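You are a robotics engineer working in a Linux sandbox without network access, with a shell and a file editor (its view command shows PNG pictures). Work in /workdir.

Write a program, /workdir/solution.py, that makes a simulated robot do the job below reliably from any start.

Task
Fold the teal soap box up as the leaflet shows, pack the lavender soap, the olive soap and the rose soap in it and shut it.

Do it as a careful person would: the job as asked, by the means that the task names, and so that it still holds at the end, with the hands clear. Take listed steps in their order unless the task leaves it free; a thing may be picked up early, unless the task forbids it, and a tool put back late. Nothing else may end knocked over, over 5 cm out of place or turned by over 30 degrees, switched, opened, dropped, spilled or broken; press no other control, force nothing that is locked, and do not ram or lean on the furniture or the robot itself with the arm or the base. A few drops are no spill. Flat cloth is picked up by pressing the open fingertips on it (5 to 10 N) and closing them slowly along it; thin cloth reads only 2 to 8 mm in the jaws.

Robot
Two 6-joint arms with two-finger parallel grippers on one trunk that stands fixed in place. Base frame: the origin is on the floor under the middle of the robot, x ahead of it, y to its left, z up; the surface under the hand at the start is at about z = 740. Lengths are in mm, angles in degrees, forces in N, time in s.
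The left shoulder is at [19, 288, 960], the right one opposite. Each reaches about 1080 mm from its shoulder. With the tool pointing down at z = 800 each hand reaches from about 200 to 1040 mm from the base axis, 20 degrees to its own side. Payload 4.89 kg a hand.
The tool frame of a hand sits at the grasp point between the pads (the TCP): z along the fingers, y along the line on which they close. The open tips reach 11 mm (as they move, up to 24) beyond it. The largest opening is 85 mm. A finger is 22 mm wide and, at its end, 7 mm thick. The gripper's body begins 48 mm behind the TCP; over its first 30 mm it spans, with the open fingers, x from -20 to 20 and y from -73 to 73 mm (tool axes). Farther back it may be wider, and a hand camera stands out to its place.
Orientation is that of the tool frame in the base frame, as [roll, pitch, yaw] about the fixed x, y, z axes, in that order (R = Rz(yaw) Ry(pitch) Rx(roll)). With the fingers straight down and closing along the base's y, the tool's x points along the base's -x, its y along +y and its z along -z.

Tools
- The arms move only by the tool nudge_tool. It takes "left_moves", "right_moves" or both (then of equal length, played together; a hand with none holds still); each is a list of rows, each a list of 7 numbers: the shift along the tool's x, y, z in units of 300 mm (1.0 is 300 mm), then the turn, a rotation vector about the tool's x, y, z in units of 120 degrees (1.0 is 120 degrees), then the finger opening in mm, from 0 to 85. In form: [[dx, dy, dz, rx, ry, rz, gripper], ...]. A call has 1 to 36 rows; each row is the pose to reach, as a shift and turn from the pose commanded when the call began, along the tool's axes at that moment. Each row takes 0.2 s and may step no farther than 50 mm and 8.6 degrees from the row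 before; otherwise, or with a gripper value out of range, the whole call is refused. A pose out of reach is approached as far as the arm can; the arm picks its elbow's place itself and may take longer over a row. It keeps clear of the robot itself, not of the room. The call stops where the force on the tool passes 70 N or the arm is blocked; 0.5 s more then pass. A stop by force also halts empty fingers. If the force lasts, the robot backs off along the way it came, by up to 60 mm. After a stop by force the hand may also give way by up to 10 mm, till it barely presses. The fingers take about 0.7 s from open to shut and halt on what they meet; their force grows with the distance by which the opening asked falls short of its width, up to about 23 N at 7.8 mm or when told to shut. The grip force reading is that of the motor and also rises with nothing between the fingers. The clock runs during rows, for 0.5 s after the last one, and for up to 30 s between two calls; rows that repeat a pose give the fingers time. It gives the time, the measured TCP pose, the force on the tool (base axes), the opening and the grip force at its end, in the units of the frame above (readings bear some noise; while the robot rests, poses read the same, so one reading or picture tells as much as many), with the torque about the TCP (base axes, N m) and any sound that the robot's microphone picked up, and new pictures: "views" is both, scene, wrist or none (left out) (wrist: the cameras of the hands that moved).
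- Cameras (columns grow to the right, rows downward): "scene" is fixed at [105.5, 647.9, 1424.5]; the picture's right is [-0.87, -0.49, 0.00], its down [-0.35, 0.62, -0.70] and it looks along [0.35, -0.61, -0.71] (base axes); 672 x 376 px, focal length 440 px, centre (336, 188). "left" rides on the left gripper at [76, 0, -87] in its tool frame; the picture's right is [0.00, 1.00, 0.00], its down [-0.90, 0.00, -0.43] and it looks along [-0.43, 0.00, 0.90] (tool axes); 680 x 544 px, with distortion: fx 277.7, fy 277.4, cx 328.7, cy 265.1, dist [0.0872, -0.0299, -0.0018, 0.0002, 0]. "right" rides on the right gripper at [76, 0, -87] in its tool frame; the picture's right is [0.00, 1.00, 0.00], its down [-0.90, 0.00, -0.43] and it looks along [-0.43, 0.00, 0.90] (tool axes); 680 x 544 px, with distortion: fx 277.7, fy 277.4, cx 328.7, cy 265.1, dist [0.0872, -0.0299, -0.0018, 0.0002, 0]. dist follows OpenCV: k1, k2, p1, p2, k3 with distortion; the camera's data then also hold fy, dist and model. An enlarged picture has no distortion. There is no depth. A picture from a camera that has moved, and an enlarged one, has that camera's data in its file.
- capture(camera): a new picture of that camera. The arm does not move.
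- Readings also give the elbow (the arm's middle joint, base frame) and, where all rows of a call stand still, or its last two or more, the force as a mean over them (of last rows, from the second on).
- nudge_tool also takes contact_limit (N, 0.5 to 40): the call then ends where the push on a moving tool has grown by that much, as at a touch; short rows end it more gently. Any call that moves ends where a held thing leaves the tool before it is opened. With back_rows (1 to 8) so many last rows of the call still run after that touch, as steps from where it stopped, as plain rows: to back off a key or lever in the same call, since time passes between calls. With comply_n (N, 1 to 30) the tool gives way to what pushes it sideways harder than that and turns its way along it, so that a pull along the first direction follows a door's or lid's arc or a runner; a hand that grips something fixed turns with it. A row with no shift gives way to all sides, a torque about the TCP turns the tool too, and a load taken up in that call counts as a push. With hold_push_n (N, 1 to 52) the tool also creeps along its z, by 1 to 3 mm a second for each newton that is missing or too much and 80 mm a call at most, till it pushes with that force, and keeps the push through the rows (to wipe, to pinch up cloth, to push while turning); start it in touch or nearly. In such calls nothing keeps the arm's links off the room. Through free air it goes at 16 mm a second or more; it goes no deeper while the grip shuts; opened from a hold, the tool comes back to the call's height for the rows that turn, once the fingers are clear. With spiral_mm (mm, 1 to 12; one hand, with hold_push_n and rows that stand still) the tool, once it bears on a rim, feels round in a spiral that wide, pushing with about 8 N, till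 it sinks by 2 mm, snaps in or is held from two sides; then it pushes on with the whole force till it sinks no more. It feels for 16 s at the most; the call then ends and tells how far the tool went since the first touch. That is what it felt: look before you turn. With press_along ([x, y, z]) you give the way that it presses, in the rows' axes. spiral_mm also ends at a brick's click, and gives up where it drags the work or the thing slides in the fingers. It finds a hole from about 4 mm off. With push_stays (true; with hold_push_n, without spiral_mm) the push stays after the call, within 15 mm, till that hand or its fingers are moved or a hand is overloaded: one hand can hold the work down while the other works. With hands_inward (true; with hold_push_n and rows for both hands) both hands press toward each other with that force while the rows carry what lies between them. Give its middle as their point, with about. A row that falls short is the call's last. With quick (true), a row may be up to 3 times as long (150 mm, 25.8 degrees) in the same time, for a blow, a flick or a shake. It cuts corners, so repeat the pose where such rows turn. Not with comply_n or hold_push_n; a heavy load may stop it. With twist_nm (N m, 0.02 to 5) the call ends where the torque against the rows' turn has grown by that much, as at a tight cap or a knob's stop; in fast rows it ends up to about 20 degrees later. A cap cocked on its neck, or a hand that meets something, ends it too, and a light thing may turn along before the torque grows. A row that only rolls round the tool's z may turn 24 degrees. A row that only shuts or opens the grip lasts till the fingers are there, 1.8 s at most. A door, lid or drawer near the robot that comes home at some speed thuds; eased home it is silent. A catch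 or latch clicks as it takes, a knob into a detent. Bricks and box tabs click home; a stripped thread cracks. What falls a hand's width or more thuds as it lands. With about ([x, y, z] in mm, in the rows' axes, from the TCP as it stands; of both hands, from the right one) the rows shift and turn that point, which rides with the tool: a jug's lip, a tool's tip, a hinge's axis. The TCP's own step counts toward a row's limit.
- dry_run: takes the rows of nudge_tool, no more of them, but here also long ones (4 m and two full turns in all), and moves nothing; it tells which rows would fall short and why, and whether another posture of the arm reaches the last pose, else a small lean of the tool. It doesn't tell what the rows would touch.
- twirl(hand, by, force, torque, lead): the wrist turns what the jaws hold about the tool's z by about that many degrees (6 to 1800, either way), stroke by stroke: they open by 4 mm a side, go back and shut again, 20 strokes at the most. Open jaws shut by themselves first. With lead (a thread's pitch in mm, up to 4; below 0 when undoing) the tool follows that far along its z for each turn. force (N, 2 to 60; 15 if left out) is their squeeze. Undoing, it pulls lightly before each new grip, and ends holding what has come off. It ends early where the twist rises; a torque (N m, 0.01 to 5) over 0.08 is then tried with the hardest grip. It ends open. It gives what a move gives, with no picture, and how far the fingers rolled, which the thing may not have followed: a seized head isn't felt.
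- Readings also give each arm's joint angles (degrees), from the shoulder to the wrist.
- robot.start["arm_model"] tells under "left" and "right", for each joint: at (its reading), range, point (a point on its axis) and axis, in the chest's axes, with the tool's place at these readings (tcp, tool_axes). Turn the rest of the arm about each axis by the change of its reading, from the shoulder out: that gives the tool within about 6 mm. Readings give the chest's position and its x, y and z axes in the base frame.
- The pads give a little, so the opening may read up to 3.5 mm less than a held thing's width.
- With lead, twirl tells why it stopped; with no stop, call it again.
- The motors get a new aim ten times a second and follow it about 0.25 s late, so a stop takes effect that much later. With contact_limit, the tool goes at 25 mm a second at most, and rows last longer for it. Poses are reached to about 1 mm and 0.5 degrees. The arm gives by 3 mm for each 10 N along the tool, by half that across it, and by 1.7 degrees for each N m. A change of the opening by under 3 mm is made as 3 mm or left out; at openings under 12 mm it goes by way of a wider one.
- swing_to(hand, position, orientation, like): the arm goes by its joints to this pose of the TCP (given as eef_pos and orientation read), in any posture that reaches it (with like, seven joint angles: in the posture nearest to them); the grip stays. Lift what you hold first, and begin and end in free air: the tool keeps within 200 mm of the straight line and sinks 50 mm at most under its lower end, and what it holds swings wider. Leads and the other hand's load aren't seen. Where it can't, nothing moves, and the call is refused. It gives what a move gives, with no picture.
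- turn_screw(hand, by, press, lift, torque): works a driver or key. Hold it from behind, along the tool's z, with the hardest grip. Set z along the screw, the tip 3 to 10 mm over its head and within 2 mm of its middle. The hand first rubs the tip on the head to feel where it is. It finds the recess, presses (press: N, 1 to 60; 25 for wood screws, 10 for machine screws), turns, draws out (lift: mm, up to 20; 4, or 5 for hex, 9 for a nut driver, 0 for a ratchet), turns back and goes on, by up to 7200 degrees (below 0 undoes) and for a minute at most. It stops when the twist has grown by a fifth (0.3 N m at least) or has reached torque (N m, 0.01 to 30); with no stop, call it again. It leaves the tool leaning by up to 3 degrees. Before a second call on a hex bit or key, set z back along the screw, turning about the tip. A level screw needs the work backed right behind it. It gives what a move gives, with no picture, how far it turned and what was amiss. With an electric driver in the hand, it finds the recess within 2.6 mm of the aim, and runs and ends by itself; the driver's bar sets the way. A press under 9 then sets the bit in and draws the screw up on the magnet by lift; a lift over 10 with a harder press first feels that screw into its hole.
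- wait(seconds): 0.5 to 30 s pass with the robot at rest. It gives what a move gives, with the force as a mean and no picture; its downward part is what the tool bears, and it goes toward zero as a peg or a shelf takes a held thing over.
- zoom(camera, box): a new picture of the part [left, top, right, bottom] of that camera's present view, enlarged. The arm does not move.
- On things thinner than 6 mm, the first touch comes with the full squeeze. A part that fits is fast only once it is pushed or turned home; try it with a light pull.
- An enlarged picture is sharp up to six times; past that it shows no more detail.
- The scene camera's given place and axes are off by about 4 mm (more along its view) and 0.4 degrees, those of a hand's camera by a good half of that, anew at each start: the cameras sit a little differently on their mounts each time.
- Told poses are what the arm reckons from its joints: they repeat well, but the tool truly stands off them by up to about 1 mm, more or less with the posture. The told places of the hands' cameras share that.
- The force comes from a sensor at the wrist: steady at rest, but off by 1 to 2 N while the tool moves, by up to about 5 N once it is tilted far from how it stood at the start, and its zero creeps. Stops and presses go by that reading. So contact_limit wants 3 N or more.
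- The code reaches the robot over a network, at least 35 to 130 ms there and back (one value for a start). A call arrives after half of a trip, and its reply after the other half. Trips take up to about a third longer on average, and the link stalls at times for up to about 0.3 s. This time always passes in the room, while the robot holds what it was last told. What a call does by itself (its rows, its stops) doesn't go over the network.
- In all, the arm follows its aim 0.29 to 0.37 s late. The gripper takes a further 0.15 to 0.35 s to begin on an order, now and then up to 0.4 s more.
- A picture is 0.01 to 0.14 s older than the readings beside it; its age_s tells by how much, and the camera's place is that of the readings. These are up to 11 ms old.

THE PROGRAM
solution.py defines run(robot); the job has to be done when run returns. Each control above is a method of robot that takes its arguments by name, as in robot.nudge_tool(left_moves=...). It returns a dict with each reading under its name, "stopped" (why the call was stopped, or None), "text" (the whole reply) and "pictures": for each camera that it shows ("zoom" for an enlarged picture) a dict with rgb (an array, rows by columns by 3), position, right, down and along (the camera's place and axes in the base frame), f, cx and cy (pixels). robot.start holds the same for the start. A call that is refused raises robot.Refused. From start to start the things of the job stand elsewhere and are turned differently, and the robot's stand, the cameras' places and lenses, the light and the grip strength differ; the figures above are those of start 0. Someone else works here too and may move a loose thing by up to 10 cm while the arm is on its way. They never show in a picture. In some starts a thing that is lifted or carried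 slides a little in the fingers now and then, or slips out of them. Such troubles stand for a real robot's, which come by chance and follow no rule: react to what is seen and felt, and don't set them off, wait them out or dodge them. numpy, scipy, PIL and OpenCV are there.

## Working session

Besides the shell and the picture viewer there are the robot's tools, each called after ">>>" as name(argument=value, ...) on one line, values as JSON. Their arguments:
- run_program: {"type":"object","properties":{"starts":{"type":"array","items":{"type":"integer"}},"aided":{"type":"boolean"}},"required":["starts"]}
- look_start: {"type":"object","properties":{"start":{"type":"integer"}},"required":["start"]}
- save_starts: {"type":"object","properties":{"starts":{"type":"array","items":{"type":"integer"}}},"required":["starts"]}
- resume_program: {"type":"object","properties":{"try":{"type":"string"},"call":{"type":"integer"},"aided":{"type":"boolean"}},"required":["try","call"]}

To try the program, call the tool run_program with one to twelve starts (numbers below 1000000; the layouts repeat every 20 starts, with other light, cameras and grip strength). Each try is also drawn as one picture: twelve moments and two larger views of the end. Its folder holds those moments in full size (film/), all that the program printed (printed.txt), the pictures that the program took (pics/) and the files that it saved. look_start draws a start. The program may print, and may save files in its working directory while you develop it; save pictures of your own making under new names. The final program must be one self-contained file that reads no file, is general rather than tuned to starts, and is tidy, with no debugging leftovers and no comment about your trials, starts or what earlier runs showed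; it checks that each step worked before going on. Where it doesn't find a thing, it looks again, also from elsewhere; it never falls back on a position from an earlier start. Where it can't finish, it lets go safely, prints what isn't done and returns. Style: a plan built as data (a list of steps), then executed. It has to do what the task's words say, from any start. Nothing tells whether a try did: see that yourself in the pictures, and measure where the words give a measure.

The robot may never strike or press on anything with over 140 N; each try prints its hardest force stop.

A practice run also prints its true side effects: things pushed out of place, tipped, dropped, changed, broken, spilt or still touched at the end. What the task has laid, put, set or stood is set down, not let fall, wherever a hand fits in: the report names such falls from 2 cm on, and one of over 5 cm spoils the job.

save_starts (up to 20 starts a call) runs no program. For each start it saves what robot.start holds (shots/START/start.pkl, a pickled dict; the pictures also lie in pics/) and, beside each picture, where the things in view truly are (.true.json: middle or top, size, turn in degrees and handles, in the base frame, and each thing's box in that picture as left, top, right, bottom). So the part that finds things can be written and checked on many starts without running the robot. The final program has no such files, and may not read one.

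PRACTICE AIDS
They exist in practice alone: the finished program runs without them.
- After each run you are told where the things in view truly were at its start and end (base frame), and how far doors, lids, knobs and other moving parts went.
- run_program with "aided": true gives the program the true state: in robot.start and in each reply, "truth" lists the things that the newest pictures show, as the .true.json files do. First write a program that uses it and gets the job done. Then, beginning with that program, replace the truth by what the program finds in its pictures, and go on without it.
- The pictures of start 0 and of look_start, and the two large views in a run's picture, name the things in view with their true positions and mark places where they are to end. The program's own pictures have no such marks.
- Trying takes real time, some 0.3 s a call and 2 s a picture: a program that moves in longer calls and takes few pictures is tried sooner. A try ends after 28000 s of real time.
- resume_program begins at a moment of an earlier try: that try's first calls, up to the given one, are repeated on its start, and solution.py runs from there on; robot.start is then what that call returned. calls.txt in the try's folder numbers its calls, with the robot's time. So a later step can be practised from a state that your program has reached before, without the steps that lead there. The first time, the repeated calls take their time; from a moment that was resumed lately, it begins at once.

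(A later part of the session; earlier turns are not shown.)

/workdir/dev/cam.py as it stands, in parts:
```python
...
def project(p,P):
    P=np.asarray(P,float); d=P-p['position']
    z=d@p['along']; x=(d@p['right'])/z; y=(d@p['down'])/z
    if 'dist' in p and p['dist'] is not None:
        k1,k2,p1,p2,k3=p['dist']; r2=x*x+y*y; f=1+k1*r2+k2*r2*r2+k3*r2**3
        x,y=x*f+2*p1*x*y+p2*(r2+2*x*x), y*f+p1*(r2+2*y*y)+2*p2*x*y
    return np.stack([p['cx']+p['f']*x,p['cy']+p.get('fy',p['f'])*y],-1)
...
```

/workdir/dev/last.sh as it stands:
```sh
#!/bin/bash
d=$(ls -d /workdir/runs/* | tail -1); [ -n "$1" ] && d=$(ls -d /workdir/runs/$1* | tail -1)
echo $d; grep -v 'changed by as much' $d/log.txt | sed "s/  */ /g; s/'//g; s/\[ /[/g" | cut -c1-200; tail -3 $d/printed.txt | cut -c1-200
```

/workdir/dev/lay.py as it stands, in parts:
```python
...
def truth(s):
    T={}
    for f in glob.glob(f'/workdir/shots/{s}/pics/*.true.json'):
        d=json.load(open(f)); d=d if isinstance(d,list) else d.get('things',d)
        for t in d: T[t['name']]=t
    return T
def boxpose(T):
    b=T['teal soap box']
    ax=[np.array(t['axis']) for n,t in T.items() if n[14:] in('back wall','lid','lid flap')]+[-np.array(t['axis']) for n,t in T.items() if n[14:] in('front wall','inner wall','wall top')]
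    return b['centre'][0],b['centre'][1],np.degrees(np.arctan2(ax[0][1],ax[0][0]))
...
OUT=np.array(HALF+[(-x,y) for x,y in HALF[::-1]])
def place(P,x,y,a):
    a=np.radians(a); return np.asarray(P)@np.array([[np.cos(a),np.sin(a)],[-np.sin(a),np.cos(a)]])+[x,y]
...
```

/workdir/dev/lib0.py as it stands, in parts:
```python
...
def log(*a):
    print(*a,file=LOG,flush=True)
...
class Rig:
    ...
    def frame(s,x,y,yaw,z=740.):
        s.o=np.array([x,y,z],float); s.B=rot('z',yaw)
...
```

View /tmp/a.png

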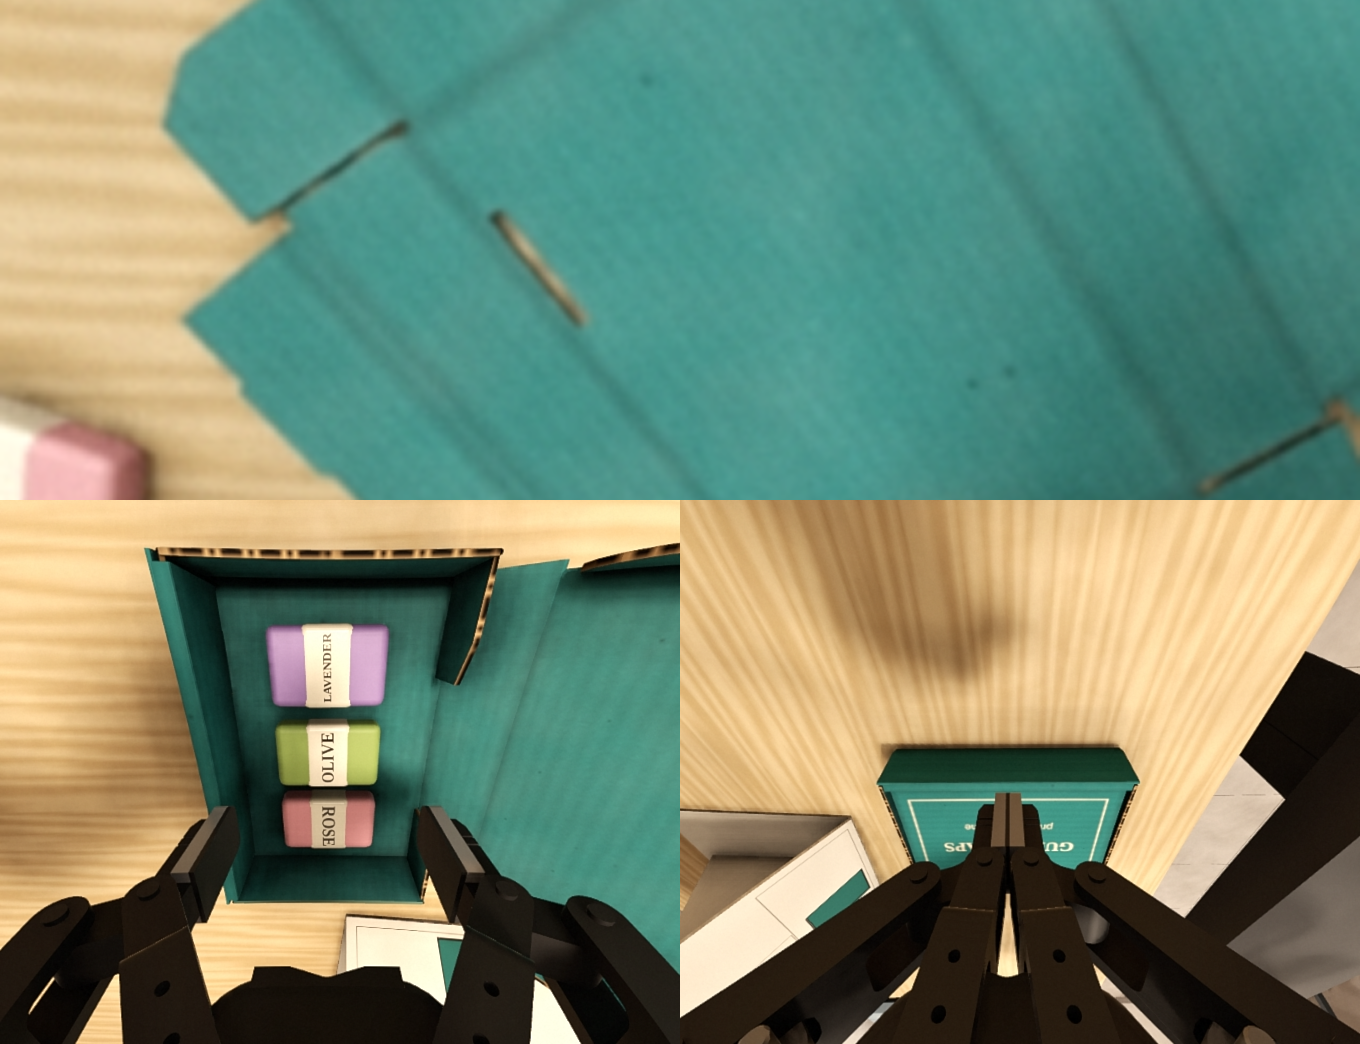

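```bash
cd /workdir
cat > /tmp/m.py <<'E'
import sys,pickle,cv2,numpy as np; sys.path.insert(0,'dev')
from lay import *; from cam import *
from scipy.optimize import minimize
from scipy.ndimage import map_coordinates
def teal(rgb):
    f=rgb.astype(np.float32); return (f[...,1]-f[...,0])/(f[...,1]+f[...,0]+20)
S=3
acc=[];
for s in range(20):
    d=pickle.load(open(f'shots/{s}/start.pkl','rb')); b=boxpose(truth(s)); p=dict(d['pictures']['left'])
    t=teal(p['rgb']); lvl=np.median(t[t>.2])
    def O(q,S=S):
        xs=np.arange(-160,160,1/S); ys=np.arange(-185,300,1/S); Y,X=np.meshgrid(ys,xs)
        P=place(np.stack([X*q[3],Y*q[3]],-1),*q[:3]); uv=project(p,np.dstack([P,np.full_like(X,742.8)])).astype(np.float32)
        ok=(uv[...,0]>2)&(uv[...,0]<677)&(uv[...,1]>2)&(uv[...,1]<295)
        return cv2.remap(np.clip(t/lvl,0,1).astype(np.float32),uv[...,0],uv[...,1],cv2.INTER_LINEAR),ok
    M=np.zeros((320,485),np.float32); cv2.fillPoly(M,[np.int32((OUT[:,::-1]+[185,160])*16)],1,shift=4); M=cv2.GaussianBlur(M,(0,0),1)
    def cost(q):
        o,ok=O(q*[1,1,.3,.005]+[*b,1],1); return ((o-M)**2*ok).sum()/ok.sum()
    r=minimize(cost,np.zeros(4),method='Nelder-Mead',options=dict(initial_simplex=np.vstack([np.zeros(4),np.eye(4)*2]),xatol=.05,fatol=1e-6))
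    q=r.x*[1,1,.3,.005]+[*b,1]; o,ok=O(q); print(s,np.round(q-[*b,0],3),round(ok.mean(),2),end=' | ')
    if ok.mean()>.7: acc.append(np.where(ok,o,np.nan))
A=np.nan_to_num(np.nanmedian(acc,0)); A=(A+A[::-1])/2
np.save('/tmp/A.npy',A)
im=cv2.cvtColor((A*255).astype(np.uint8),cv2.COLOR_GRAY2BGR)
cv2.polylines(im,[np.int32((OUT[:,::-1]+[185,160])*S*16)],True,(0,0,255),1,cv2.LINE_AA,4)
cv2.imwrite('/tmp/a.png',im[660:])
c=max(cv2.findContours((A>.5).astype(np.uint8),cv2.RETR_EXTERNAL,cv2.CHAIN_APPROX_NONE)[0],key=len)
c=cv2.approxPolyDP(c,1.5,True)[:,0]; c=c/S-[185,160-1/S/2]; print(); print([(round(y,1),round(x,1)) for x,y in c.tolist() if y>0])
E
python3 /tmp/m.py 2>&1 | grep -v Warn
```

```text
0 [-0.108 -3.806 -0.326  1.001] 0.82 | 1 [-4.158 -2.712  0.154  1.005] 0.77 | 2 [ 1.352 -1.229 -0.347  0.984] 0.75 | 3 [-0.334  1.885 -0.131  1.003] 0.92 | 4 [-3.422  0.59  -0.272  0.989] 0.55 | 5 [1.661 0.286 0.184 1.   ] 0.79 | 6 [-3.164  0.934  0.063  0.994] 0.79 | 7 [-1.237 -0.814  0.314  0.986] 0.95 | 8 [-0.614  1.012 -0.486  0.996] 0.63 | 9 [-0.939 -2.234 -0.33   0.995] 0.54 | 10 [-3.577 -0.285 -0.105  0.993] 0.71 | 11 [-4.749  3.033 -0.449  1.003] 0.49 | 12 [-2.748  1.088 -0.34   0.999] 0.96 | 13 [-3.606  1.401 -0.499  0.996] 0.34 | 14 [-0.458 -2.979 -0.123  1.   ] 0.9 | 15 [ 1.839 -0.691  0.007  0.987] 0.59 | 16 [-0.838  0.277 -0.127  0.996] 0.77 | 17 [-4.902  4.91  -0.398  0.987] 0.87 | 18 [-4.229  1.604  0.177  1.001] 0.32 | 19 [-3.374  0.486  0.21   0.993] 0.77 | 
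[(33.2, -167.3), (37.8, -167.7), (42.5, -170.3), (48.8, -170.7), (70.5, -170.3), (76.5, -167.3), (93.8, -167.3), (95.2, -166.3), (95.8, -163.3), (98.2, -121.7), (98.8, -119.7), (103.8, -116.0), (106.2, -119.0), (107.2, -126.0), (109.2, -127.3), (133.2, -127.7), (136.2, -125.3), (144.2, -109.3), (144.5, -72.0), (146.5, -66.7), (146.2, 67.0), (144.5, 70.3), (144.5, 100.0), (136.2, 117.3), (134.2, 119.7), (107.5, 119.7), (106.2, 117.7), (105.8, 78.7), (106.5, 73.7), (105.8, 70.7), (103.5, 69.0), (101.8, 70.3), (101.2, 72.7), (101.5, 114.7), (100.5, 116.7), (97.5, 119.3), (97.5, 122.3), (98.8, 124.3), (104.8, 126.0), (109.5, 129.0), (118.2, 137.7), (126.8, 150.7), (133.2, 163.3), (133.8, 165.7), (133.8, 227.3), (133.2, 229.0), (131.2, 230.3), (100.8, 242.0), (98.2, 244.0), (97.2, 249.0), (95.5, 250.3), (92.5, 251.0), (91.2, 252.7), (81.2, 284.0), (79.2, 286.7)]
```

View /tmp/a.png

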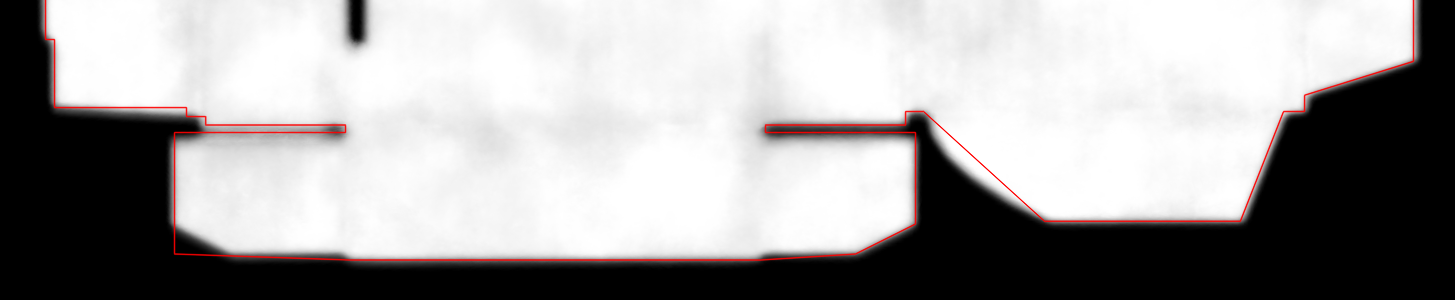

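```bash
cd /workdir; cat > /tmp/m.py <<'E'
import sys,pickle,cv2,numpy as np; sys.path.insert(0,'dev')
from lay import *; from cam import *
import matplotlib; 
E
python3 /tmp/m.py 2>&1 | tail -1; cat > /tmp/m.py <<'E'
import sys,pickle,cv2,numpy as np; sys.path.insert(0,'dev')
from lay import *; from cam import *
im=np.full((700,1400,3),255,np.uint8)
def col(p,P):
    uv=project(p,P); d=(P-p['position']); ok=(uv[:,0]>2)&(uv[:,0]<677)&(uv[:,1]>2)&(uv[:,1]<295)&((d@p['along'])/np.linalg.norm(d,axis=1)>.55)
    return p['rgb'][uv[ok,1].astype(int),uv[ok,0].astype(int)].astype(float)
ch=lambda c:np.log((c[:,[0,2]]+12)/(c[:,[1]]+12))
rng=np.random.default_rng(0)
for s in range(20):
    d=pickle.load(open(f'shots/{s}/start.pkl','rb')); T=truth(s); b=boxpose(T)
    for h in('left','right'):
        p=d['pictures'][h]; C={}
        Z=lambda P,z:np.c_[P,np.full(len(P),z)]
        C['wood']=col(p,Z(rng.uniform([380,-420],[600,600],(400,2)),740)); w=C['wood']; w=w[w[:,0]>w[:,2]*1.2]; C['wood']=w
        C['teal']=col(p,Z(place(rng.uniform([-90,-160],[90,240],(100,2)),*b),743))
        for n in('lavender','olive','rose'):
            t=T[n+' soap']; q=rng.uniform([20,-13],[26,13],(40,2))*np.c_[rng.choice([-1,1],40),np.ones(40)]
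            C[n]=col(p,Z(place(q,*t['centre'][:2],t['yaw']),759))
        if 'box leaflet' in T:
            t=T['box leaflet']; C['white']=col(p,Z(place(rng.uniform([-190,-85],[190,-50],(60,2)),*t['centre'][:2],t['yaw']),745))
        m=np.median(ch(w),0)
        for n,c in C.items():
            cc=dict(wood=(60,140,200),teal=(140,140,0),lavender=(200,60,140),olive=(0,160,0),rose=(60,0,255),white=(120,120,120))[n]
            for k,o in enumerate((0,m)):
                for a,bb in ch(c)-o: cv2.circle(im,(int(k*700+450+a*300),int(350-bb*300)),1,cc,-1)
        if s<6: print(s,h,np.median(w,0),np.round(m,2))
for k in(0,1):
    for v in np.arange(-1.4,1.01,.2):
        cv2.line(im,(int(k*700+450+v*300),0),(int(k*700+450+v*300),700),(0,0,0) if abs(v)<.01 else (220,220,220),1); cv2.line(im,(k*700,int(350-v*300)),(k*700+700,int(350-v*300)),(0,0,0) if abs(v)<.01 else (220,220,220),1)
cv2.imwrite('/tmp/a.png',im)
E
python3 /tmp/m.py
```

```text
ModuleNotFoundError: No module named 'matplotlib'
0 left [211.5 181.  133. ] [ 0.15 -0.29]
0 right [209. 179. 137.] [ 0.14 -0.26]
1 left [206.5 196.  160. ] [ 0.05 -0.19]
1 right [219. 200. 158.] [ 0.09 -0.22]
2 left [222. 197. 150.] [ 0.11 -0.25]
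2 right [208. 181. 138.] [ 0.13 -0.25]
3 left [202.  174.  124.5] [ 0.14 -0.31]
3 right [212.5 178.  124.5] [ 0.17 -0.33]
4 left [240. 190. 137.] [ 0.22 -0.3 ]
4 right [198. 171. 128.] [ 0.14 -0.27]
5 left [202. 188. 149.] [ 0.07 -0.21]
5 right [191. 179. 141.] [ 0.06 -0.22]
```

View /tmp/a.png

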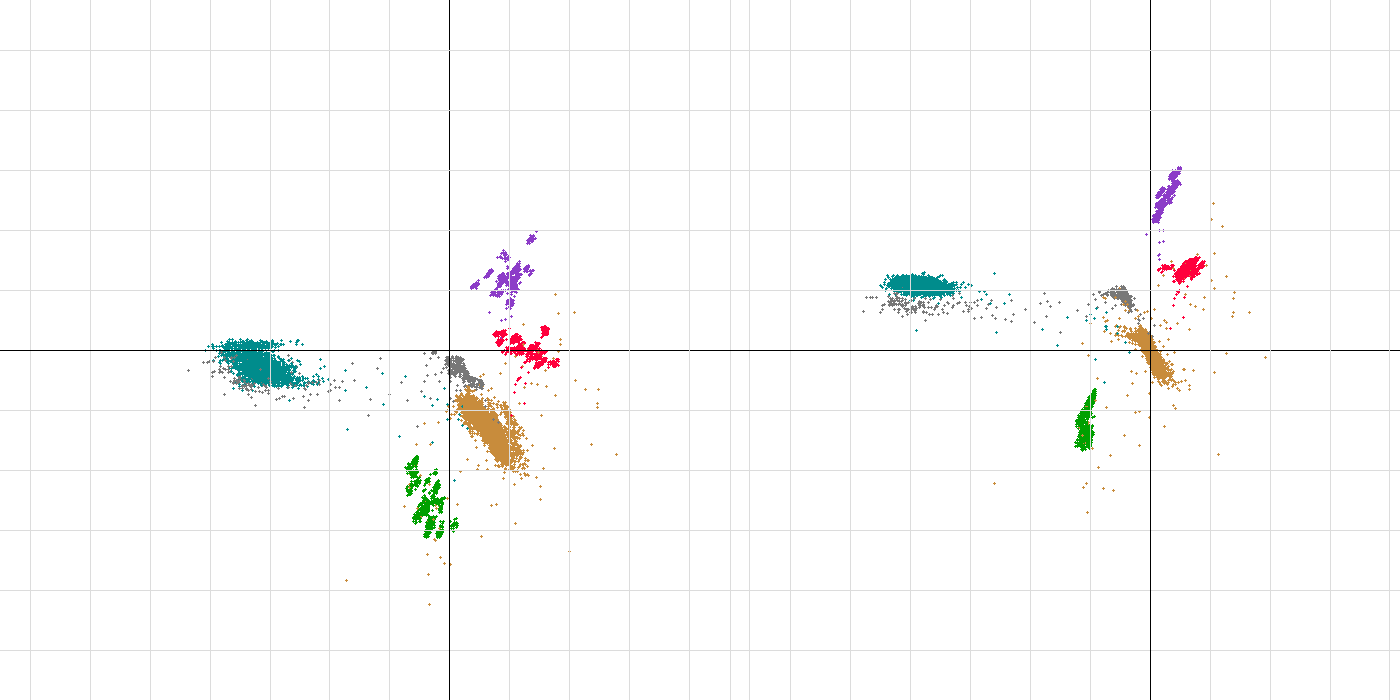

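```bash
mkdir -p /workdir/src; cd /workdir; cat > src/a_head.py <<'E'
"""Fold the teal soap box, pack the three soaps in it and shut it.

Lengths are in mm, angles in degrees, forces in N.  Heights count from the table.  The box frame
has its origin in the middle of the box's base, X along the long walls (away from the robot) and
Y toward the lid (to the robot's left).
"""
from collections import namedtuple

import cv2
import numpy as np
from scipy.ndimage import map_coordinates
from scipy.optimize import least_squares
from scipy.spatial.transform import Rotation

TABLE = 740.0
UP = np.array([0.0, 0.0, 1.0])
HANDS = ("left", "right")
OTHER = {"left": "right", "right": "left"}
OWN_SIDE = {"left": 1, "right": -1}
ENDS = {"near": -1, "far": 1}
SOAP_SIZE = np.array([68.0, 44.0, 19.0])

# Colours are (log red/green, log blue/green), counted from those of the table top.
COLOURS = {"table": (0.0, -0.01), "white": (-0.10, 0.17), "teal": (-0.70, 0.20),
           "lavender": (0.05, 0.50), "olive": (-0.21, -0.23), "rose": (0.13, 0.27)}
SOAPS = ("lavender", "olive", "rose")


class Trouble(Exception):
    """A step did not go as planned."""


def turn(axis, degrees):
    return Rotation.from_rotvec(np.multiply(axis, degrees), degrees=True).as_matrix()


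def polar(degrees):
    return np.array([np.cos(np.radians(degrees)), np.sin(np.radians(degrees))])


def placed(points, pose):
    """Points (X, Y) of a thing that lies at pose (x, y, yaw), in the base frame."""
    return np.asarray(points, float) @ turn(UP, pose[2])[:2, :2].T + pose[:2]


def grid(xs, ys):
    return np.stack(np.meshgrid(xs, ys, indexing="ij"), -1).astype(float)


# ---------------------------------------------------------------- the blank

HALF_CARD = 1.4
Panel = namedtuple("Panel", "parent hinge out outline")


def strip(y0, y1, half0, half1):
    return [(-half0, y0), (half0, y0), (half1, y1), (-half1, y1)]


def blank_panels():
    """Each panel with its parent, a point on its crease, the way out from it and its outline."""
    panels = {
        "base": (None, (0, 0), (0, 0), strip(-71.5, 71.5, 101.5, 101.5)),
        "front wall": ("base", (0, -71.5), (0, -1), strip(-71.5, -116.6, 101.5, 101.5)),
        "wall top": ("front wall", (0, -116.6), (0, -1), strip(-116.6, -123.2, 98.7, 98.7)),
        "inner wall": ("wall top", (0, -123.2), (0, -1), strip(-123.2, -167.3, 98.0, 95.3)),
        "back wall": ("base", (0, 71.5), (0, 1), strip(71.5, 116.7, 101.5, 101.5)),
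        "lid": ("back wall", (0, 116.7), (0, 1), strip(116.7, 249.7, 97.2, 97.2)),
        "flap": ("lid", (0, 249.7), (0, 1), strip(249.7, 286.5, 91.8, 80.3)),
    }
    pairs = {
        "side": ("base", (101.5, 0), (1, 0),
                 [(101.5, -68.2), (146.5, -68.2), (146.5, 68.2), (101.5, 68.2)]),
        "front ear": ("side", (0, -68.2), (0, -1),
                      [(144.5, -68.2), (144.5, -108), (134.8, -127.5), (106.2, -127.5), (106.2, -68.2)]),
        "back ear": ("side", (0, 68.2), (0, 1),
                     [(144.5, 68.2), (144.5, 100), (134.8, 119.8), (106.2, 119.8), (106.2, 68.2)]),
        "wing": ("lid", (97.2, 0), (1, 0),
                 [(97.2, 123), (106, 126.5), (118.2, 137.7), (133.8, 164), (133.8, 229.3), (97.2, 243.3)]),
    }
    for end, sign in ENDS.items():
        for name, (parent, *shape) in pairs.items():
            parent = f"{end} side" if parent == "side" else parent
            panels[f"{end} {name}"] = (parent, *(np.multiply(part, (sign, 1)) for part in shape))
    return {name: Panel(parent, *(np.array(part, float) for part in shape))
            for name, (parent, *shape) in panels.items()}


PANELS = blank_panels()
Rim = namedtuple("Rim", "panel point out creased")


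def panel_edges(panel):
    """Start, end and outward normal of each edge of a panel."""
    middle = panel.outline.mean(0)
    for a, b in zip(panel.outline, np.roll(panel.outline, -1, 0)):
        out = np.array([b[1] - a[1], a[0] - b[0]]) / np.linalg.norm(b - a)
        yield a, b, out * np.sign(out @ (a - middle))


def rim_points(spacing=4.0):
    """Points along the edges of all panels, in the flat blank."""
    rows = []
    for index, (name, panel) in enumerate(PANELS.items()):
        creases = [p for n, p in PANELS.items() if p.parent and name in (n, p.parent)]
        for a, b, out in panel_edges(panel):
            creased = any(abs((a - p.hinge) @ p.out) + abs((b - p.hinge) @ p.out) < 0.1 for p in creases)
            count = max(1, int(np.linalg.norm(b - a) / spacing))
            for share in (np.arange(count) + 1) / (count + 1):
                rows.append((index, (*(a + share * (b - a)), 0.0), (*out, 0.0), creased))
    return Rim(*(np.array(column) for column in zip(*rows)))


RIM = rim_points()


def panel_frames(pose, angles):
    """Rotations and shifts that take each panel from the flat blank to where it is."""
    frames = {}
    for name, panel in PANELS.items():
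        if panel.parent is None:
            frames[name] = turn(UP, pose[2]), np.array([pose[0], pose[1], HALF_CARD])
            continue
        axes, shift = frames[panel.parent]
        hinge = np.array([*panel.hinge, 0.0])
        folded = axes @ turn((panel.out[1], -panel.out[0], 0), angles[name]) if angles[name] else axes
        frames[name] = folded, shift + (axes - folded) @ hinge
    return tuple(np.array(column) for column in zip(*frames.values()))


def panel_corners(pose, angles):
    return [panel.outline @ axes[:, :2].T + shift
            for panel, axes, shift in zip(PANELS.values(), *panel_frames(pose, angles))]


def card_along(eye, points, frames):
    """Where the ray from the eye through each point first meets card: 1 is at the point."""
    nearest = np.full(len(points), np.inf)
    for panel, axes, shift in zip(PANELS.values(), *frames):
        start, rays = (eye - shift) @ axes, (points - eye) @ axes
        share = -start[2] / np.where(np.abs(rays[:, 2]) < 1e-9, 1e-9, rays[:, 2])
        spots = start[:2] + share[:, None] * rays[:, :2]
        inside = share > 0
        for a, _, out in panel_edges(panel):
            inside &= (spots - a) @ out < 0.3
        nearest = np.where(inside, np.minimum(nearest, share), nearest)
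    return nearest

E
cat > src/b_vision.py <<'E'

# ---------------------------------------------------------------- pictures

CLEAR_ROWS = 300
TEAL_EDGE = -0.33


class View:
    """A hand camera's picture.  mounts holds the shift and turn by which each camera is off."""

    def __init__(self, picture, hand, mounts):
        self.hand, self.mounts, self.lens = hand, mounts, picture
        self.told_axes = np.array([picture["right"], picture["down"], picture["along"]], float)
        self.told_eye = np.array(picture["position"], float) - TABLE * UP
        rgb = picture["rgb"].astype(np.float32)
        colour = np.log((rgb[..., [0, 2]] + 12) / (rgb[..., [1]] + 12))
        red, blue = colour[..., 0], colour[..., 1]
        woody = (red > -0.02) & (red < 0.32) & (blue > -0.5) & (blue < -0.14) & (rgb[..., 1] > 80)
        if woody.sum() < 500:
            raise Trouble("the table is not in view")
        self.colour = colour - np.median(colour[woody], 0).astype(np.float32)
        self.red = self.colour[..., 0].copy()
        self.dark = (rgb.max(2) < 75) & (self.red > TEAL_EDGE)
        gripper = cv2.morphologyEx(self.dark.astype(np.uint8), cv2.MORPH_OPEN, np.ones((9, 9)))
        self.clear = cv2.dilate(gripper, np.ones((13, 13))) == 0
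        self.clear[CLEAR_ROWS:] = False

    def camera(self):
        mount = self.mounts[self.hand]
        return self.told_eye + mount[:3] @ self.told_axes, turn(mount[3:], 1) @ self.told_axes

    def project(self, points):
        """Pixels of points; those outside the lens's field get a place off the picture."""
        eye, axes = self.camera()
        seen = (points - eye) @ axes.T
        x, y = (seen[..., i] / np.maximum(seen[..., 2], 1e-3) for i in (0, 1))
        k1, k2, p1, p2, k3 = self.lens["dist"]
        r2 = x * x + y * y
        bulge = 1 + r2 * (k1 + r2 * (k2 + r2 * k3))
        u = x * bulge + 2 * p1 * x * y + p2 * (r2 + 2 * x * x)
        v = y * bulge + p1 * (r2 + 2 * y * y) + 2 * p2 * x * y
        pixels = np.stack([self.lens["cx"] + self.lens["f"] * u, self.lens["cy"] + self.lens["fy"] * v], -1)
        return np.where((r2 < 2.2)[..., None], pixels, -50.0)

    @staticmethod
    def read(layer, pixels, order=0):
        return map_coordinates(layer, [pixels[..., 1], pixels[..., 0]], order=order)

    def kinds(self):
        """For each pixel the index of the nearest of COLOURS, or -1 where it is too dark to tell."""
        colour = cv2.GaussianBlur(self.colour, (0, 0), 0.8)
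        distances = [((colour - np.float32(known)) ** 2).sum(2) for known in COLOURS.values()]
        return np.where(self.dark, -1, np.argmin(distances, 0))

    def rim_in_sight(self, frames):
        """The rim points at which this picture should change from teal to something else."""
        eye = self.camera()[0]
        axes, shifts = (part[RIM.panel] for part in frames)
        middles = np.einsum("nij,nj->ni", axes, RIM.point) + shifts
        outs = np.einsum("nij,nj->ni", axes, RIM.out)
        faces = HALF_CARD * np.sign(((eye - middles) * axes[:, :, 2]).sum(1))
        points = middles + faces[:, None] * axes[:, :, 2]
        pixels = self.project(points)
        along = self.project(points + np.cross(axes[:, :, 2], outs)) - pixels
        normals = along[:, ::-1] * (1, -1) / (np.linalg.norm(along, axis=1, keepdims=True) + 1e-9)
        width = ((self.project(points + outs) - pixels) * normals).sum(1)
        rays = (eye - points) / np.linalg.norm(eye - points, axis=1, keepdims=True)
        cut_shows = ~RIM.creased & ((rays * outs).sum(1) > 0.5)
        against_room = np.isinf(card_along(eye, middles + 3 * outs, frames))
        wanted = ((cut_shows | against_room) & (card_along(eye, points, frames) > 0.99)
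                  & self.read(self.clear, pixels) & (np.abs(width) > 0.1))
        index = np.flatnonzero(wanted)
        return index, faces[index], pixels[index], (normals * np.sign(width)[:, None])[index]

    def edges_near(self, pixels, normals, span):
        """How far along each normal teal ends; NaN where it does not within span pixels."""
        offsets = np.arange(-span, span + 0.1, 0.5)
        probes = pixels[:, None] + offsets[None, :, None] * normals[:, None]
        level = self.read(self.red, probes, order=1) - TEAL_EDGE
        ends = (level[:, :-1] < 0) & (level[:, 1:] >= 0) & self.read(self.clear, probes[:, 1:])
        places = offsets[:-1] + 0.5 * level[:, :-1] / np.minimum(level[:, :-1] - level[:, 1:], -1e-6)
        best = np.argmin(np.where(ends, np.abs(places), np.inf), 1)
        return np.where(ends.any(1), places[np.arange(len(best)), best], np.nan)


class Box:
    """Where the box is believed to lie and how far each of its creases is folded."""

    def __init__(self):
        self.pose = np.zeros(3)
        self.angles = {name: 0.0 for name in PANELS if name != "base"}

    def frames(self):
        return panel_frames(self.pose, self.angles)

    def matches(self, views, span=2.5):
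        """For each rim point in sight, its panel and whether the pictures bear it out."""
        frames = self.frames()
        panels, found = [], []
        for view in views:
            index, _, pixels, normals = view.rim_in_sight(frames)
            panels.append(RIM.panel[index])
            found.append(np.isfinite(view.edges_near(pixels, normals, span)))
        return np.concatenate(panels), np.concatenate(found)

    def agreement(self, views):
        found = self.matches(views)[1]
        return found.sum() / max(len(found), 40)

    def fit(self, views, spans=(8, 4, 2.5), mounts=None):
        """Fit the pose, the folded creases and, if given, the cameras' mounts to the pictures."""
        creases = [name for name, angle in self.angles.items() if angle]
        hands = list(mounts or ())
        first = np.concatenate([self.pose, [self.angles[name] for name in creases], np.zeros(6 * len(hands))])
        spread = np.concatenate([[50] * 3, [4] * len(creases), ([2.5] * 3 + [0.25] * 3) * len(hands)])

        def adopt(values):
            self.pose = values[:3].copy()
            self.angles.update(zip(creases, values[3:]))
            for hand, mount in zip(hands, values[3 + len(creases):].reshape(-1, 6)):
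                mounts[hand] = mount.copy()

        def misfit(values):
            adopt(values)
            axes, shifts = self.frames()
            errors = [(values - first) / spread]
            for view, panel, local, seen, normals in sightings:
                points = np.einsum("nij,nj->ni", axes[panel], local) + shifts[panel]
                error = ((view.project(points) - seen) * normals).sum(1)
                errors.append(error / np.sqrt(1 + np.abs(error) * 6 / span))
            return np.concatenate(errors)

        values = first
        for span in spans:
            sightings = []
            for view in views:
                index, faces, pixels, normals = view.rim_in_sight(self.frames())
                offsets = view.edges_near(pixels, normals, span)
                found = np.isfinite(offsets)
                local = RIM.point[index] + faces[:, None] * UP
                seen = pixels + offsets[:, None] * normals
                sightings.append((view, RIM.panel[index][found], local[found], seen[found], normals[found]))
            values = least_squares(misfit, values, max_nfev=8, x_scale=np.minimum(spread, 3)).x
            adopt(values)

    def measure(self, views, name, lowest=-12, highest=135):
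        """Find the angle of one crease anywhere in its range."""
        def score(angle):
            self.angles[name] = angle
            found = self.matches(views, 2.0)[1]
            return 2 * found.sum() - len(found)

        self.angles[name] = max(np.arange(lowest + 0.5, highest, 2.5), key=score)
        self.fit(views, spans=(3, 2))
        return self.angles[name]


# ---------------------------------------------------------------- the table from above

CELL = 4.0
MAP_X, MAP_Y = np.arange(100, 1000, CELL), np.arange(-700, 800, CELL)


def kind_maps(views, height=0.0):
    """For each picture, the kind of colour seen at each cell of the table; -2 where unseen."""
    cells = grid(MAP_X, MAP_Y)
    points = np.dstack([cells, np.full(cells.shape[:2], height)])
    maps = []
    for view in views:
        pixels = view.project(points)
        maps.append(np.where(view.read(view.clear, pixels), view.read(view.kinds(), pixels), -2))
    return np.array(maps)


def is_kind(kinds, *names):
    return np.isin(kinds, [list(COLOURS).index(name) for name in names])


def to_cells(points):
    return (np.asarray(points)[..., :2] - (MAP_X[0], MAP_Y[0])) / CELL


def paint(shape, polygons):
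    """A map of the cells inside any of the polygons, which are given in cells."""
    mask = np.zeros(shape, np.uint8)
    for polygon in polygons:
        cv2.fillConvexPoly(mask, np.int32(np.round(polygon[:, ::-1] * 8)), 1, shift=3)
    return mask


def search_box(box, views):
    """Look over the whole table for the box in its present shape and fit it there."""
    maps = kind_maps(views)
    teal, seen = is_kind(maps, "teal").sum(0), (maps > -2).sum(0)
    votes = np.where(seen > 0, 2 * teal / np.maximum(seen, 1) - 1, 0).astype(np.float32)
    radius = int(320 / CELL)
    padded = np.pad(votes, radius)
    best = -np.inf
    for yaw in np.arange(-90, 90, 3.0):
        corners = [part[:, :2] / CELL + radius for part in panel_corners((0, 0, yaw), box.angles)]
        shape = paint((2 * radius + 1,) * 2, corners).astype(np.float32)
        _, score, _, (column, row) = cv2.minMaxLoc(cv2.matchTemplate(padded, shape, cv2.TM_CCORR))
        if score > best:
            best, box.pose = score, np.array([MAP_X[row], MAP_Y[column], yaw])
    box.fit(views, spans=(20, 12, 8, 4, 2.5))

E
cat > /tmp/m.py <<'E'
import sys,pickle,time; sys.path.insert(0,'dev')
exec(open('src/a_head.py').read()+open('src/b_vision.py').read())
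from lay import truth,boxpose
np.set_printoptions(precision=2,suppress=True)
for s in range(20):
    d=pickle.load(open(f'shots/{s}/start.pkl','rb')); b=boxpose(truth(s))
    M={h:np.zeros(6) for h in HANDS}; V=[View(d['pictures'][h],h,M) for h in HANDS]
    B=Box(); t=time.time(); search_box(B,V); e=B.pose-b; a=B.agreement(V); t1=time.time()-t
    B.fit(V,mounts=M); print(s,e,'%.2f'%a,B.pose-b,'%.2f'%B.agreement(V),M['left'],'%.1f %.1f'%(t1,time.time()-t))
E
python3 /tmp/m.py
```

```text
0 [ 1.83 -4.95 -0.17] 0.65 [ 2.04 -1.24 -0.17] 0.84 [ 1.32  0.57  2.71 -0.01 -0.15  0.04] 0.4 0.6
1 [-1.48 -2.45  0.45] 0.73 [-1.45 -0.3   0.22] 0.87 [ 0.59 -0.11  3.07  0.14 -0.05 -0.13] 0.4 0.5
2 [ 2.72 -2.77 -0.32] 0.71 [ 4.9   0.17 -0.35] 0.85 [ 0.11  2.3  -2.2   0.08 -0.19 -0.06] 0.4 0.6
3 [ 0.04  0.3  -0.38] 0.66 [-0.86  2.64 -0.17] 0.79 [ 0.02 -2.3   2.83  0.02 -0.05 -0.04] 0.4 0.5
4 [-3.49  0.52 -0.08] 0.83 [-2.54  1.28  0.09] 0.81 [-0.24  0.27  0.12  0.11 -0.19  0.13] 0.4 0.5
5 [ 2.03 -0.17 -0.02] 0.62 [0.53 1.13 0.26] 0.84 [ 0.03 -1.83  0.89 -0.07 -0.08 -0.07] 0.4 0.6
6 [-1.95 -0.17  0.38] 0.84 [-1.26 -1.04  0.33] 0.87 [-0.02  0.59 -0.09  0.07  0.09  0.14] 0.4 0.5
7 [-1.94 -1.3   0.19] 0.76 [-0.88 -0.06  0.34] 0.82 [ 1.14  0.9  -3.48  0.04 -0.02 -0.12] 0.4 0.6
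8 [-0.18  1.09 -0.35] 0.78 [ 0.53 -0.57 -0.3 ] 0.81 [-1.49 -0.32  1.38  0.12  0.06  0.02] 0.4 0.5
9 [ 0.   -2.86 -0.12] 0.94 [ 0.73 -1.46 -0.3 ] 0.93 [ 1.78 -0.09  1.18  0.17  0.09 -0.08] 0.4 0.6
10 [-2.96 -1.09  0.12] 0.94 [-1.41 -0.14  0.19] 0.91 [ 0.92  0.36 -1.13  0.18 -0.04  0.1 ] 0.4 0.6
11 [-3.42  1.42 -0.28] 0.78 [-3.31  0.47 -0.1 ] 0.87 [-1.18 -1.71  2.13  0.06  0.09  0.2 ] 0.4 0.5
12 [-3.05  0.87 -0.38] 0.80 [-2.96  0.08 -0.35] 0.82 [ 0.56 -1.29  1.49  0.05  0.2   0.06] 0.4 0.5
13 [-2.79  0.04 -0.15] 0.85 [-1.73 -0.43 -0.21] 0.92 [-0.47  0.11  1.26  0.08 -0.01  0.01] 0.4 0.5
14 [-0.78 -2.26 -0.15] 0.72 [ 0.36  1.71 -0.03] 0.81 [ 2.62 -0.21  1.33  0.08 -0.23  0.01] 0.4 0.5
15 [ 1.54 -3.22 -0.01] 0.58 [ 0.86 -2.62  0.27] 0.84 [ 0.44 -0.64 -2.77  0.02  0.03  0.11] 0.4 0.5
16 [-0.89 -0.06 -0.18] 0.70 [-0.13 -1.18  0.08] 0.87 [ 0.37 -1.45  0.47  0.12  0.17  0.04] 0.4 0.6
17 [-5.44  2.01 -0.95] 0.55 [-1.81  0.52 -0.38] 0.82 [-1.02  1.01 -2.09  0.23  0.26  0.18] 0.4 0.6
18 [-2.8   1.47  0.34] 0.68 [-0.71 -0.91  0.4 ] 0.89 [-0.98 -0.06  2.67  0.13  0.05  0.14] 0.4 0.5
19 [-2.81 -0.54  0.27] 0.79 [-2.32  0.37  0.27] 0.79 [-0.03  0.39 -0.75  0.07 -0.02 -0.03] 0.4 0.5
```

```bash
cd /workdir; grep -h "stopped:\|text:" runs/*/log.txt | sed 's/[0-9.-]\+/N/g' | cut -c1-230 | sort | uniq -c | sort -rn | head -20; dev/last.sh 018 | head -40; cat runs/019_start10/solution.py | tail -22; grep -l "drag" runs/*/solution.py; tail -25 runs/005_start10/solution.py | cut -c1-200
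```

```text
     22    stopped: stopped in row N (right hand): the force on the tool changed by as much as was asked; the commanded pose now lies on the row's line, as far along as the tool got
     11    stopped: stopped in row N (left hand): the force on the tool changed by as much as was asked; the commanded pose now lies on the row's line, as far along as the tool got
      7    text: ['stops so far: N, the hardest at N N']
      2    text: ['heard: click, click']
      1    text: ['the left wrist leant on something, up to N N']
      1    text: ['left hand out of reach, approached as far as the arm can: row N (row N: the arm would meet the other arm; short by N mm and N degrees)', 'the left wrist leant on something, up to N N']
      1    stopped: stopped in row N (right hand): the held thing left the tool; the commanded pose is now the measured one
      1    stopped: stopped in row N (right hand): the force on the tool passed its limit at N N (the readings are from after the stop); the commanded pose is now the measured one
      1    stopped: stopped in row N (left hand): the force on the tool passed its limit at N N (the readings are from after the stop); the commanded pose is now the measured one
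/workdir/runs/018_start10
hold t216 l tip[-0.6 0.3 7. ] F[-4.6 1.4 24.5] r tip[-0.6 -199.4 171.1] F[-0.6 0.5 -1.2]
edge t228 l tip[-0.2 0.4 6.9] F[-4.3 2.3 27.8] r tip[0.7 -171.5 -0.4] F[-0.7 -13.8 2.4]
arc t235 l tip[-0.2 0.8 6.7] F[-3.3 3.7 27.4] r tip[1.1 -144.3 42.9] F[-2.8 -9.9 9.9]
p2 t256 l tip[0.1 0.7 6.7] F[-2.9 3.4 27.4] r tip[0.6 -137.8 20.8] F[-0.8 -2.3 -1.1]
 {iw: 6.5, wt: 43.5, fw: 9.9, ls: 75.8, rs: 77.0, lfe: 91.8, rfe: 90.9} ([450.0, -35.0, 741.0], -1.0, 0)
p2 t260 l tip[0.1 0.7 6.7] F[-2.8 3.5 27.4] r tip[0.8 -108.7 51.6] F[-0.5 -3.6 0.4]
 {iw: 5.8, wt: 42.8, fw: 49.9, rfe: 90.9, lfe: 91.8, ls: 75.8, rs: 77.0} ([450.0, -35.0, 741.0], -1.0, 0)
p2 t263 l tip[0.2 0.7 6.7] F[-2.6 3.3 27.3] r tip[1.4 -65.4 55.7] F[-0.9 -1.6 3.5]
 {wt: 41.2, iw: 5.6, fw: 91.7, rfe: 100.1, lfe: 101.0, ls: 76.0, rs: 77.2} ([450.0, -35.0, 741.0], -1.0, 0)
 {iw: 1.5, wt: 27.4, fw: 52.3, ls: 76.0, rs: 77.2, lfe: 91.8, rfe: 91.0} ([450.0, -35.0, 741.0], -1.0, 0)
hold t282 l tip[-0.2 45.2 8.2] F[-4.7 1.2 24.6] r tip[1. -149.9 129.7] F[-1.2 0.1 -1.1]
 {lbe: 91.1, rbe: 89.8, iw: 1.5, ls: 76.0, rs: 77.2, wt: 27.4, fw: 52.3, lfe: 91.8, rfe: 91.0} ([451.0, -35.0, 741.0], -1.0, 0)
A t294 l tip[-1.5 44.8 8.1] F[-2.9 0.7 26.8] r tip[0.5 -77.6 72.7] F[-0.6 -1.8 0.2]
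 {iw: 4.1, wt: 36.7, fw: 92.4, lfe: 99.8, rfe: 99.9, ls: 77.0, rs: 77.2} ([451.0, -35.0, 741.0], -2.0, 0)
B t298 l tip[-1.4 44.8 8.1] F[-2.3 0.4 26.5] r tip[0.8 -59. 46.5] F[-0.9 2.9 8.6]
 {wt: 75.2, iw: 12.4, fw: 91.5, lfe: 113.6, rfe: 113.2, ls: 86.2, rs: 86.2} ([452.0, -35.0, 741.0], -2.0, 0)
C40 t301 l tip[-1.3 44.7 8.1] F[-2.7 2.5 28.6] r tip[0.9 -55.8 38.3] F[-5.4 -1.6 26.6]
42.4 18.8
 {wt: 89.0, iw: 13.6, fw: 87.1, lfe: 108.7, rfe: 108.2, ls: 91.8, rs: 91.7} ([452.0, -35.0, 741.0], -2.0, 0)
C70 t305 l tip[-1.1 44.7 8.1] F[-1.2 1.7 27.7] r tip[0.8 -55.7 36. ] F[-11.9 9.5 51.9]
42.0 31.0
 {wt: 86.4, iw: 19.1, fw: 87.0, lfe: 106.6, rfe: 106.4, ls: 91.8, rs: 91.8} ([452.0, -35.0, 741.0], -2.0, 0)
 stopped: stopped in row 7 (right hand): the held thing left the tool; the commanded pose is now the measured one
C90 t308 l tip[-0.6 44.2 8.2] F[0.1 -2.6 28.1] r tip[0.3 -69.1 10.9] F[-6.5 15.3 28.8]
10.4 1.1
 {iw: 104.1, fw: 89.6, wt: 74.7, lfe: 89.9, rfe: 89.9, ls: 88.4, rs: 88.4} ([452.0, -36.0, 741.0], -2.0, 0)
sq t310 l tip[-0.6 44.2 8.2] F[-0.9 -1.8 28.9] r tip[0.5 -69.5 10.4] F[-1. -5.9 3.7]
9.2 36.5
 {iw: 105.1, fw: 90.0, wt: 75.2, lfe: 89.6, rfe: 89.6, ls: 88.5, rs: 88.6} ([452.0, -36.0, 741.0], -2.0, 0)
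 {iw: 103.3, fw: 89.6, wt: 75.5, lfe: 89.6, rfe: 89.6, ls: 88.5, rs: 88.5} ([452.0, -36.0, 741.0], -2.0, 0)
 {wt: 75.5, ls: 88.5, rs: 88.5, iw: 103.3, fw: 89.6, lfe: 89.6, rfe: 89.6} ([452.0, -35.0, 741.0], -2.0, 0)
    return (np.array([0,*(P-c)]),R,0)
def back_up(g,h,only):
    g.go(**{h:[((0,310,170),nat(h,0,40),0),((0,300,45),)]})
    g.go(**{h:[((0,250,45),),lidpt(30,0,110,40),lidpt(40,0,110,40),lidpt(50,2,110,40)]},step=10,hold=2); g.show('50'); g.truth([h],only)
    g.go(**{h:[lidpt(D,6,110,40-(D-50)*.4) for D in np.linspace(55,92,8)]},step=10,hold=2); g.show('92'); g.truth([h],only)
    g.r=g.robot.wait(seconds=8)
    g.go(**{h:[lidpt(D,0,110,40-(D-50)*.4) for D in np.linspace(92,45,8)]+[((0,290,130),),((0,290,260),)]},step=15); g.truth([h],only)
def run(robot):
    g=Rig(robot); g.frame(452,-35.5,-2)
    only=('fw','wt','iw','rs','ls')
    g.go(right=[((0,-68,110),nat('right',0,0),0),((0,-68,55),)]); g.press('right',20,rows=12); g.show('seat'); g.truth(['left'],only)
    lift(g,'right',110); g.truth(['left'],only)
    only=('rlw','llw','lf','lid','bw','rbe','lbe')
    g.go(left=[((0,280,150),nat('left'))])
    g.go(right=[((0,135,110),nat('right',0,-25))])
    hold(g,'right',-15,135); flat_fold(g,'left',(97,200),(1,0),36.6,nat('left'),154,only)
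    lift(g,'right',30); hold(g,'right',15,135); flat_fold(g,'left',(-97,200),(-1,0),36.6,nat('left'),154,only)
    g.go(left=[((0,300,110),ori(0))]); sync(g,['left'])
    flat_fold(g,'left',(0,249.7),(0,1),36.3,ori(0),160,only)
    lift(g,'right',100); hold(g,'right',0,-15); sync(g,['left'])
    lid_lift(g,'left',only); back_up(g,'left',only)
    park(g,'right'); sync(g,['left','right'])
runs/007_start10/solution.py
            r=s.robot.capture(camera=c)
            for t in r.get('truth',[]): T[t['name']]=t
        A={''.join(w[0] for w in n[14:].split())+('' if n[14:]!='lid' else 'id'):t['now'] for n,t in T.items() if 'now' in t}
        b=T.get('teal soap box')
        log('      ',{k:v for k,v in A.items() if (only is None and abs(v)>0.5) or (only and k in only)},b and (b['centre'],b['yaw'],b['tilt']))
        return T
def run(robot):
    g=Rig(robot); g.frame(445.3,-35,-0.45)
    g.go(left=[((20,40,100),ori(0,-10,25),0),((20,40,10),)],right=[((170,-20,100),ori(-90,0,0),0),((160,-20,4),)])
    g.show('above')
    g.go(left=[(None,)],hold=8,hold_push_n=20,push_stays=True); g.show('left hold')
    g.go(right=[((160,-20,-5),)],contact_limit=4,step=1); g.show('right touch')
    z=g.tip('right')[2]
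    for dz in [0,-0.5,-1,-0.5,0,0.5,0]:
        g.go(right=[((160,-20,z+dz),)],hold=3); g.show('dz %s'%dz)
    for x in [157,155,154.5,154,153.5,153,152.5,152,151.5]:
        g.go(right=[((x,-20,z),)],hold=3); g.show('x %s'%x)
        if g.F('right')[0]>4: break
    robot.zoom(camera='right',box=[270,240,390,336])
    p=g.tip('right',True)
    for a in [2,4,7,10,15,20,25,30,40,50,60]:
        t=np.radians(a)
        g.go(right=[(p+[45*(np.cos(t)-1),0,45*np.sin(t)],)],hold=3,step=2); g.show('arc %d'%a); g.truth(['right'])
    g.go(right=[(g.tip('right',True)+[30,0,0],)],hold=2,step=5); g.show('rel'); g.truth(['right'])
    robot.wait(seconds=10); g.truth(['right'])
```

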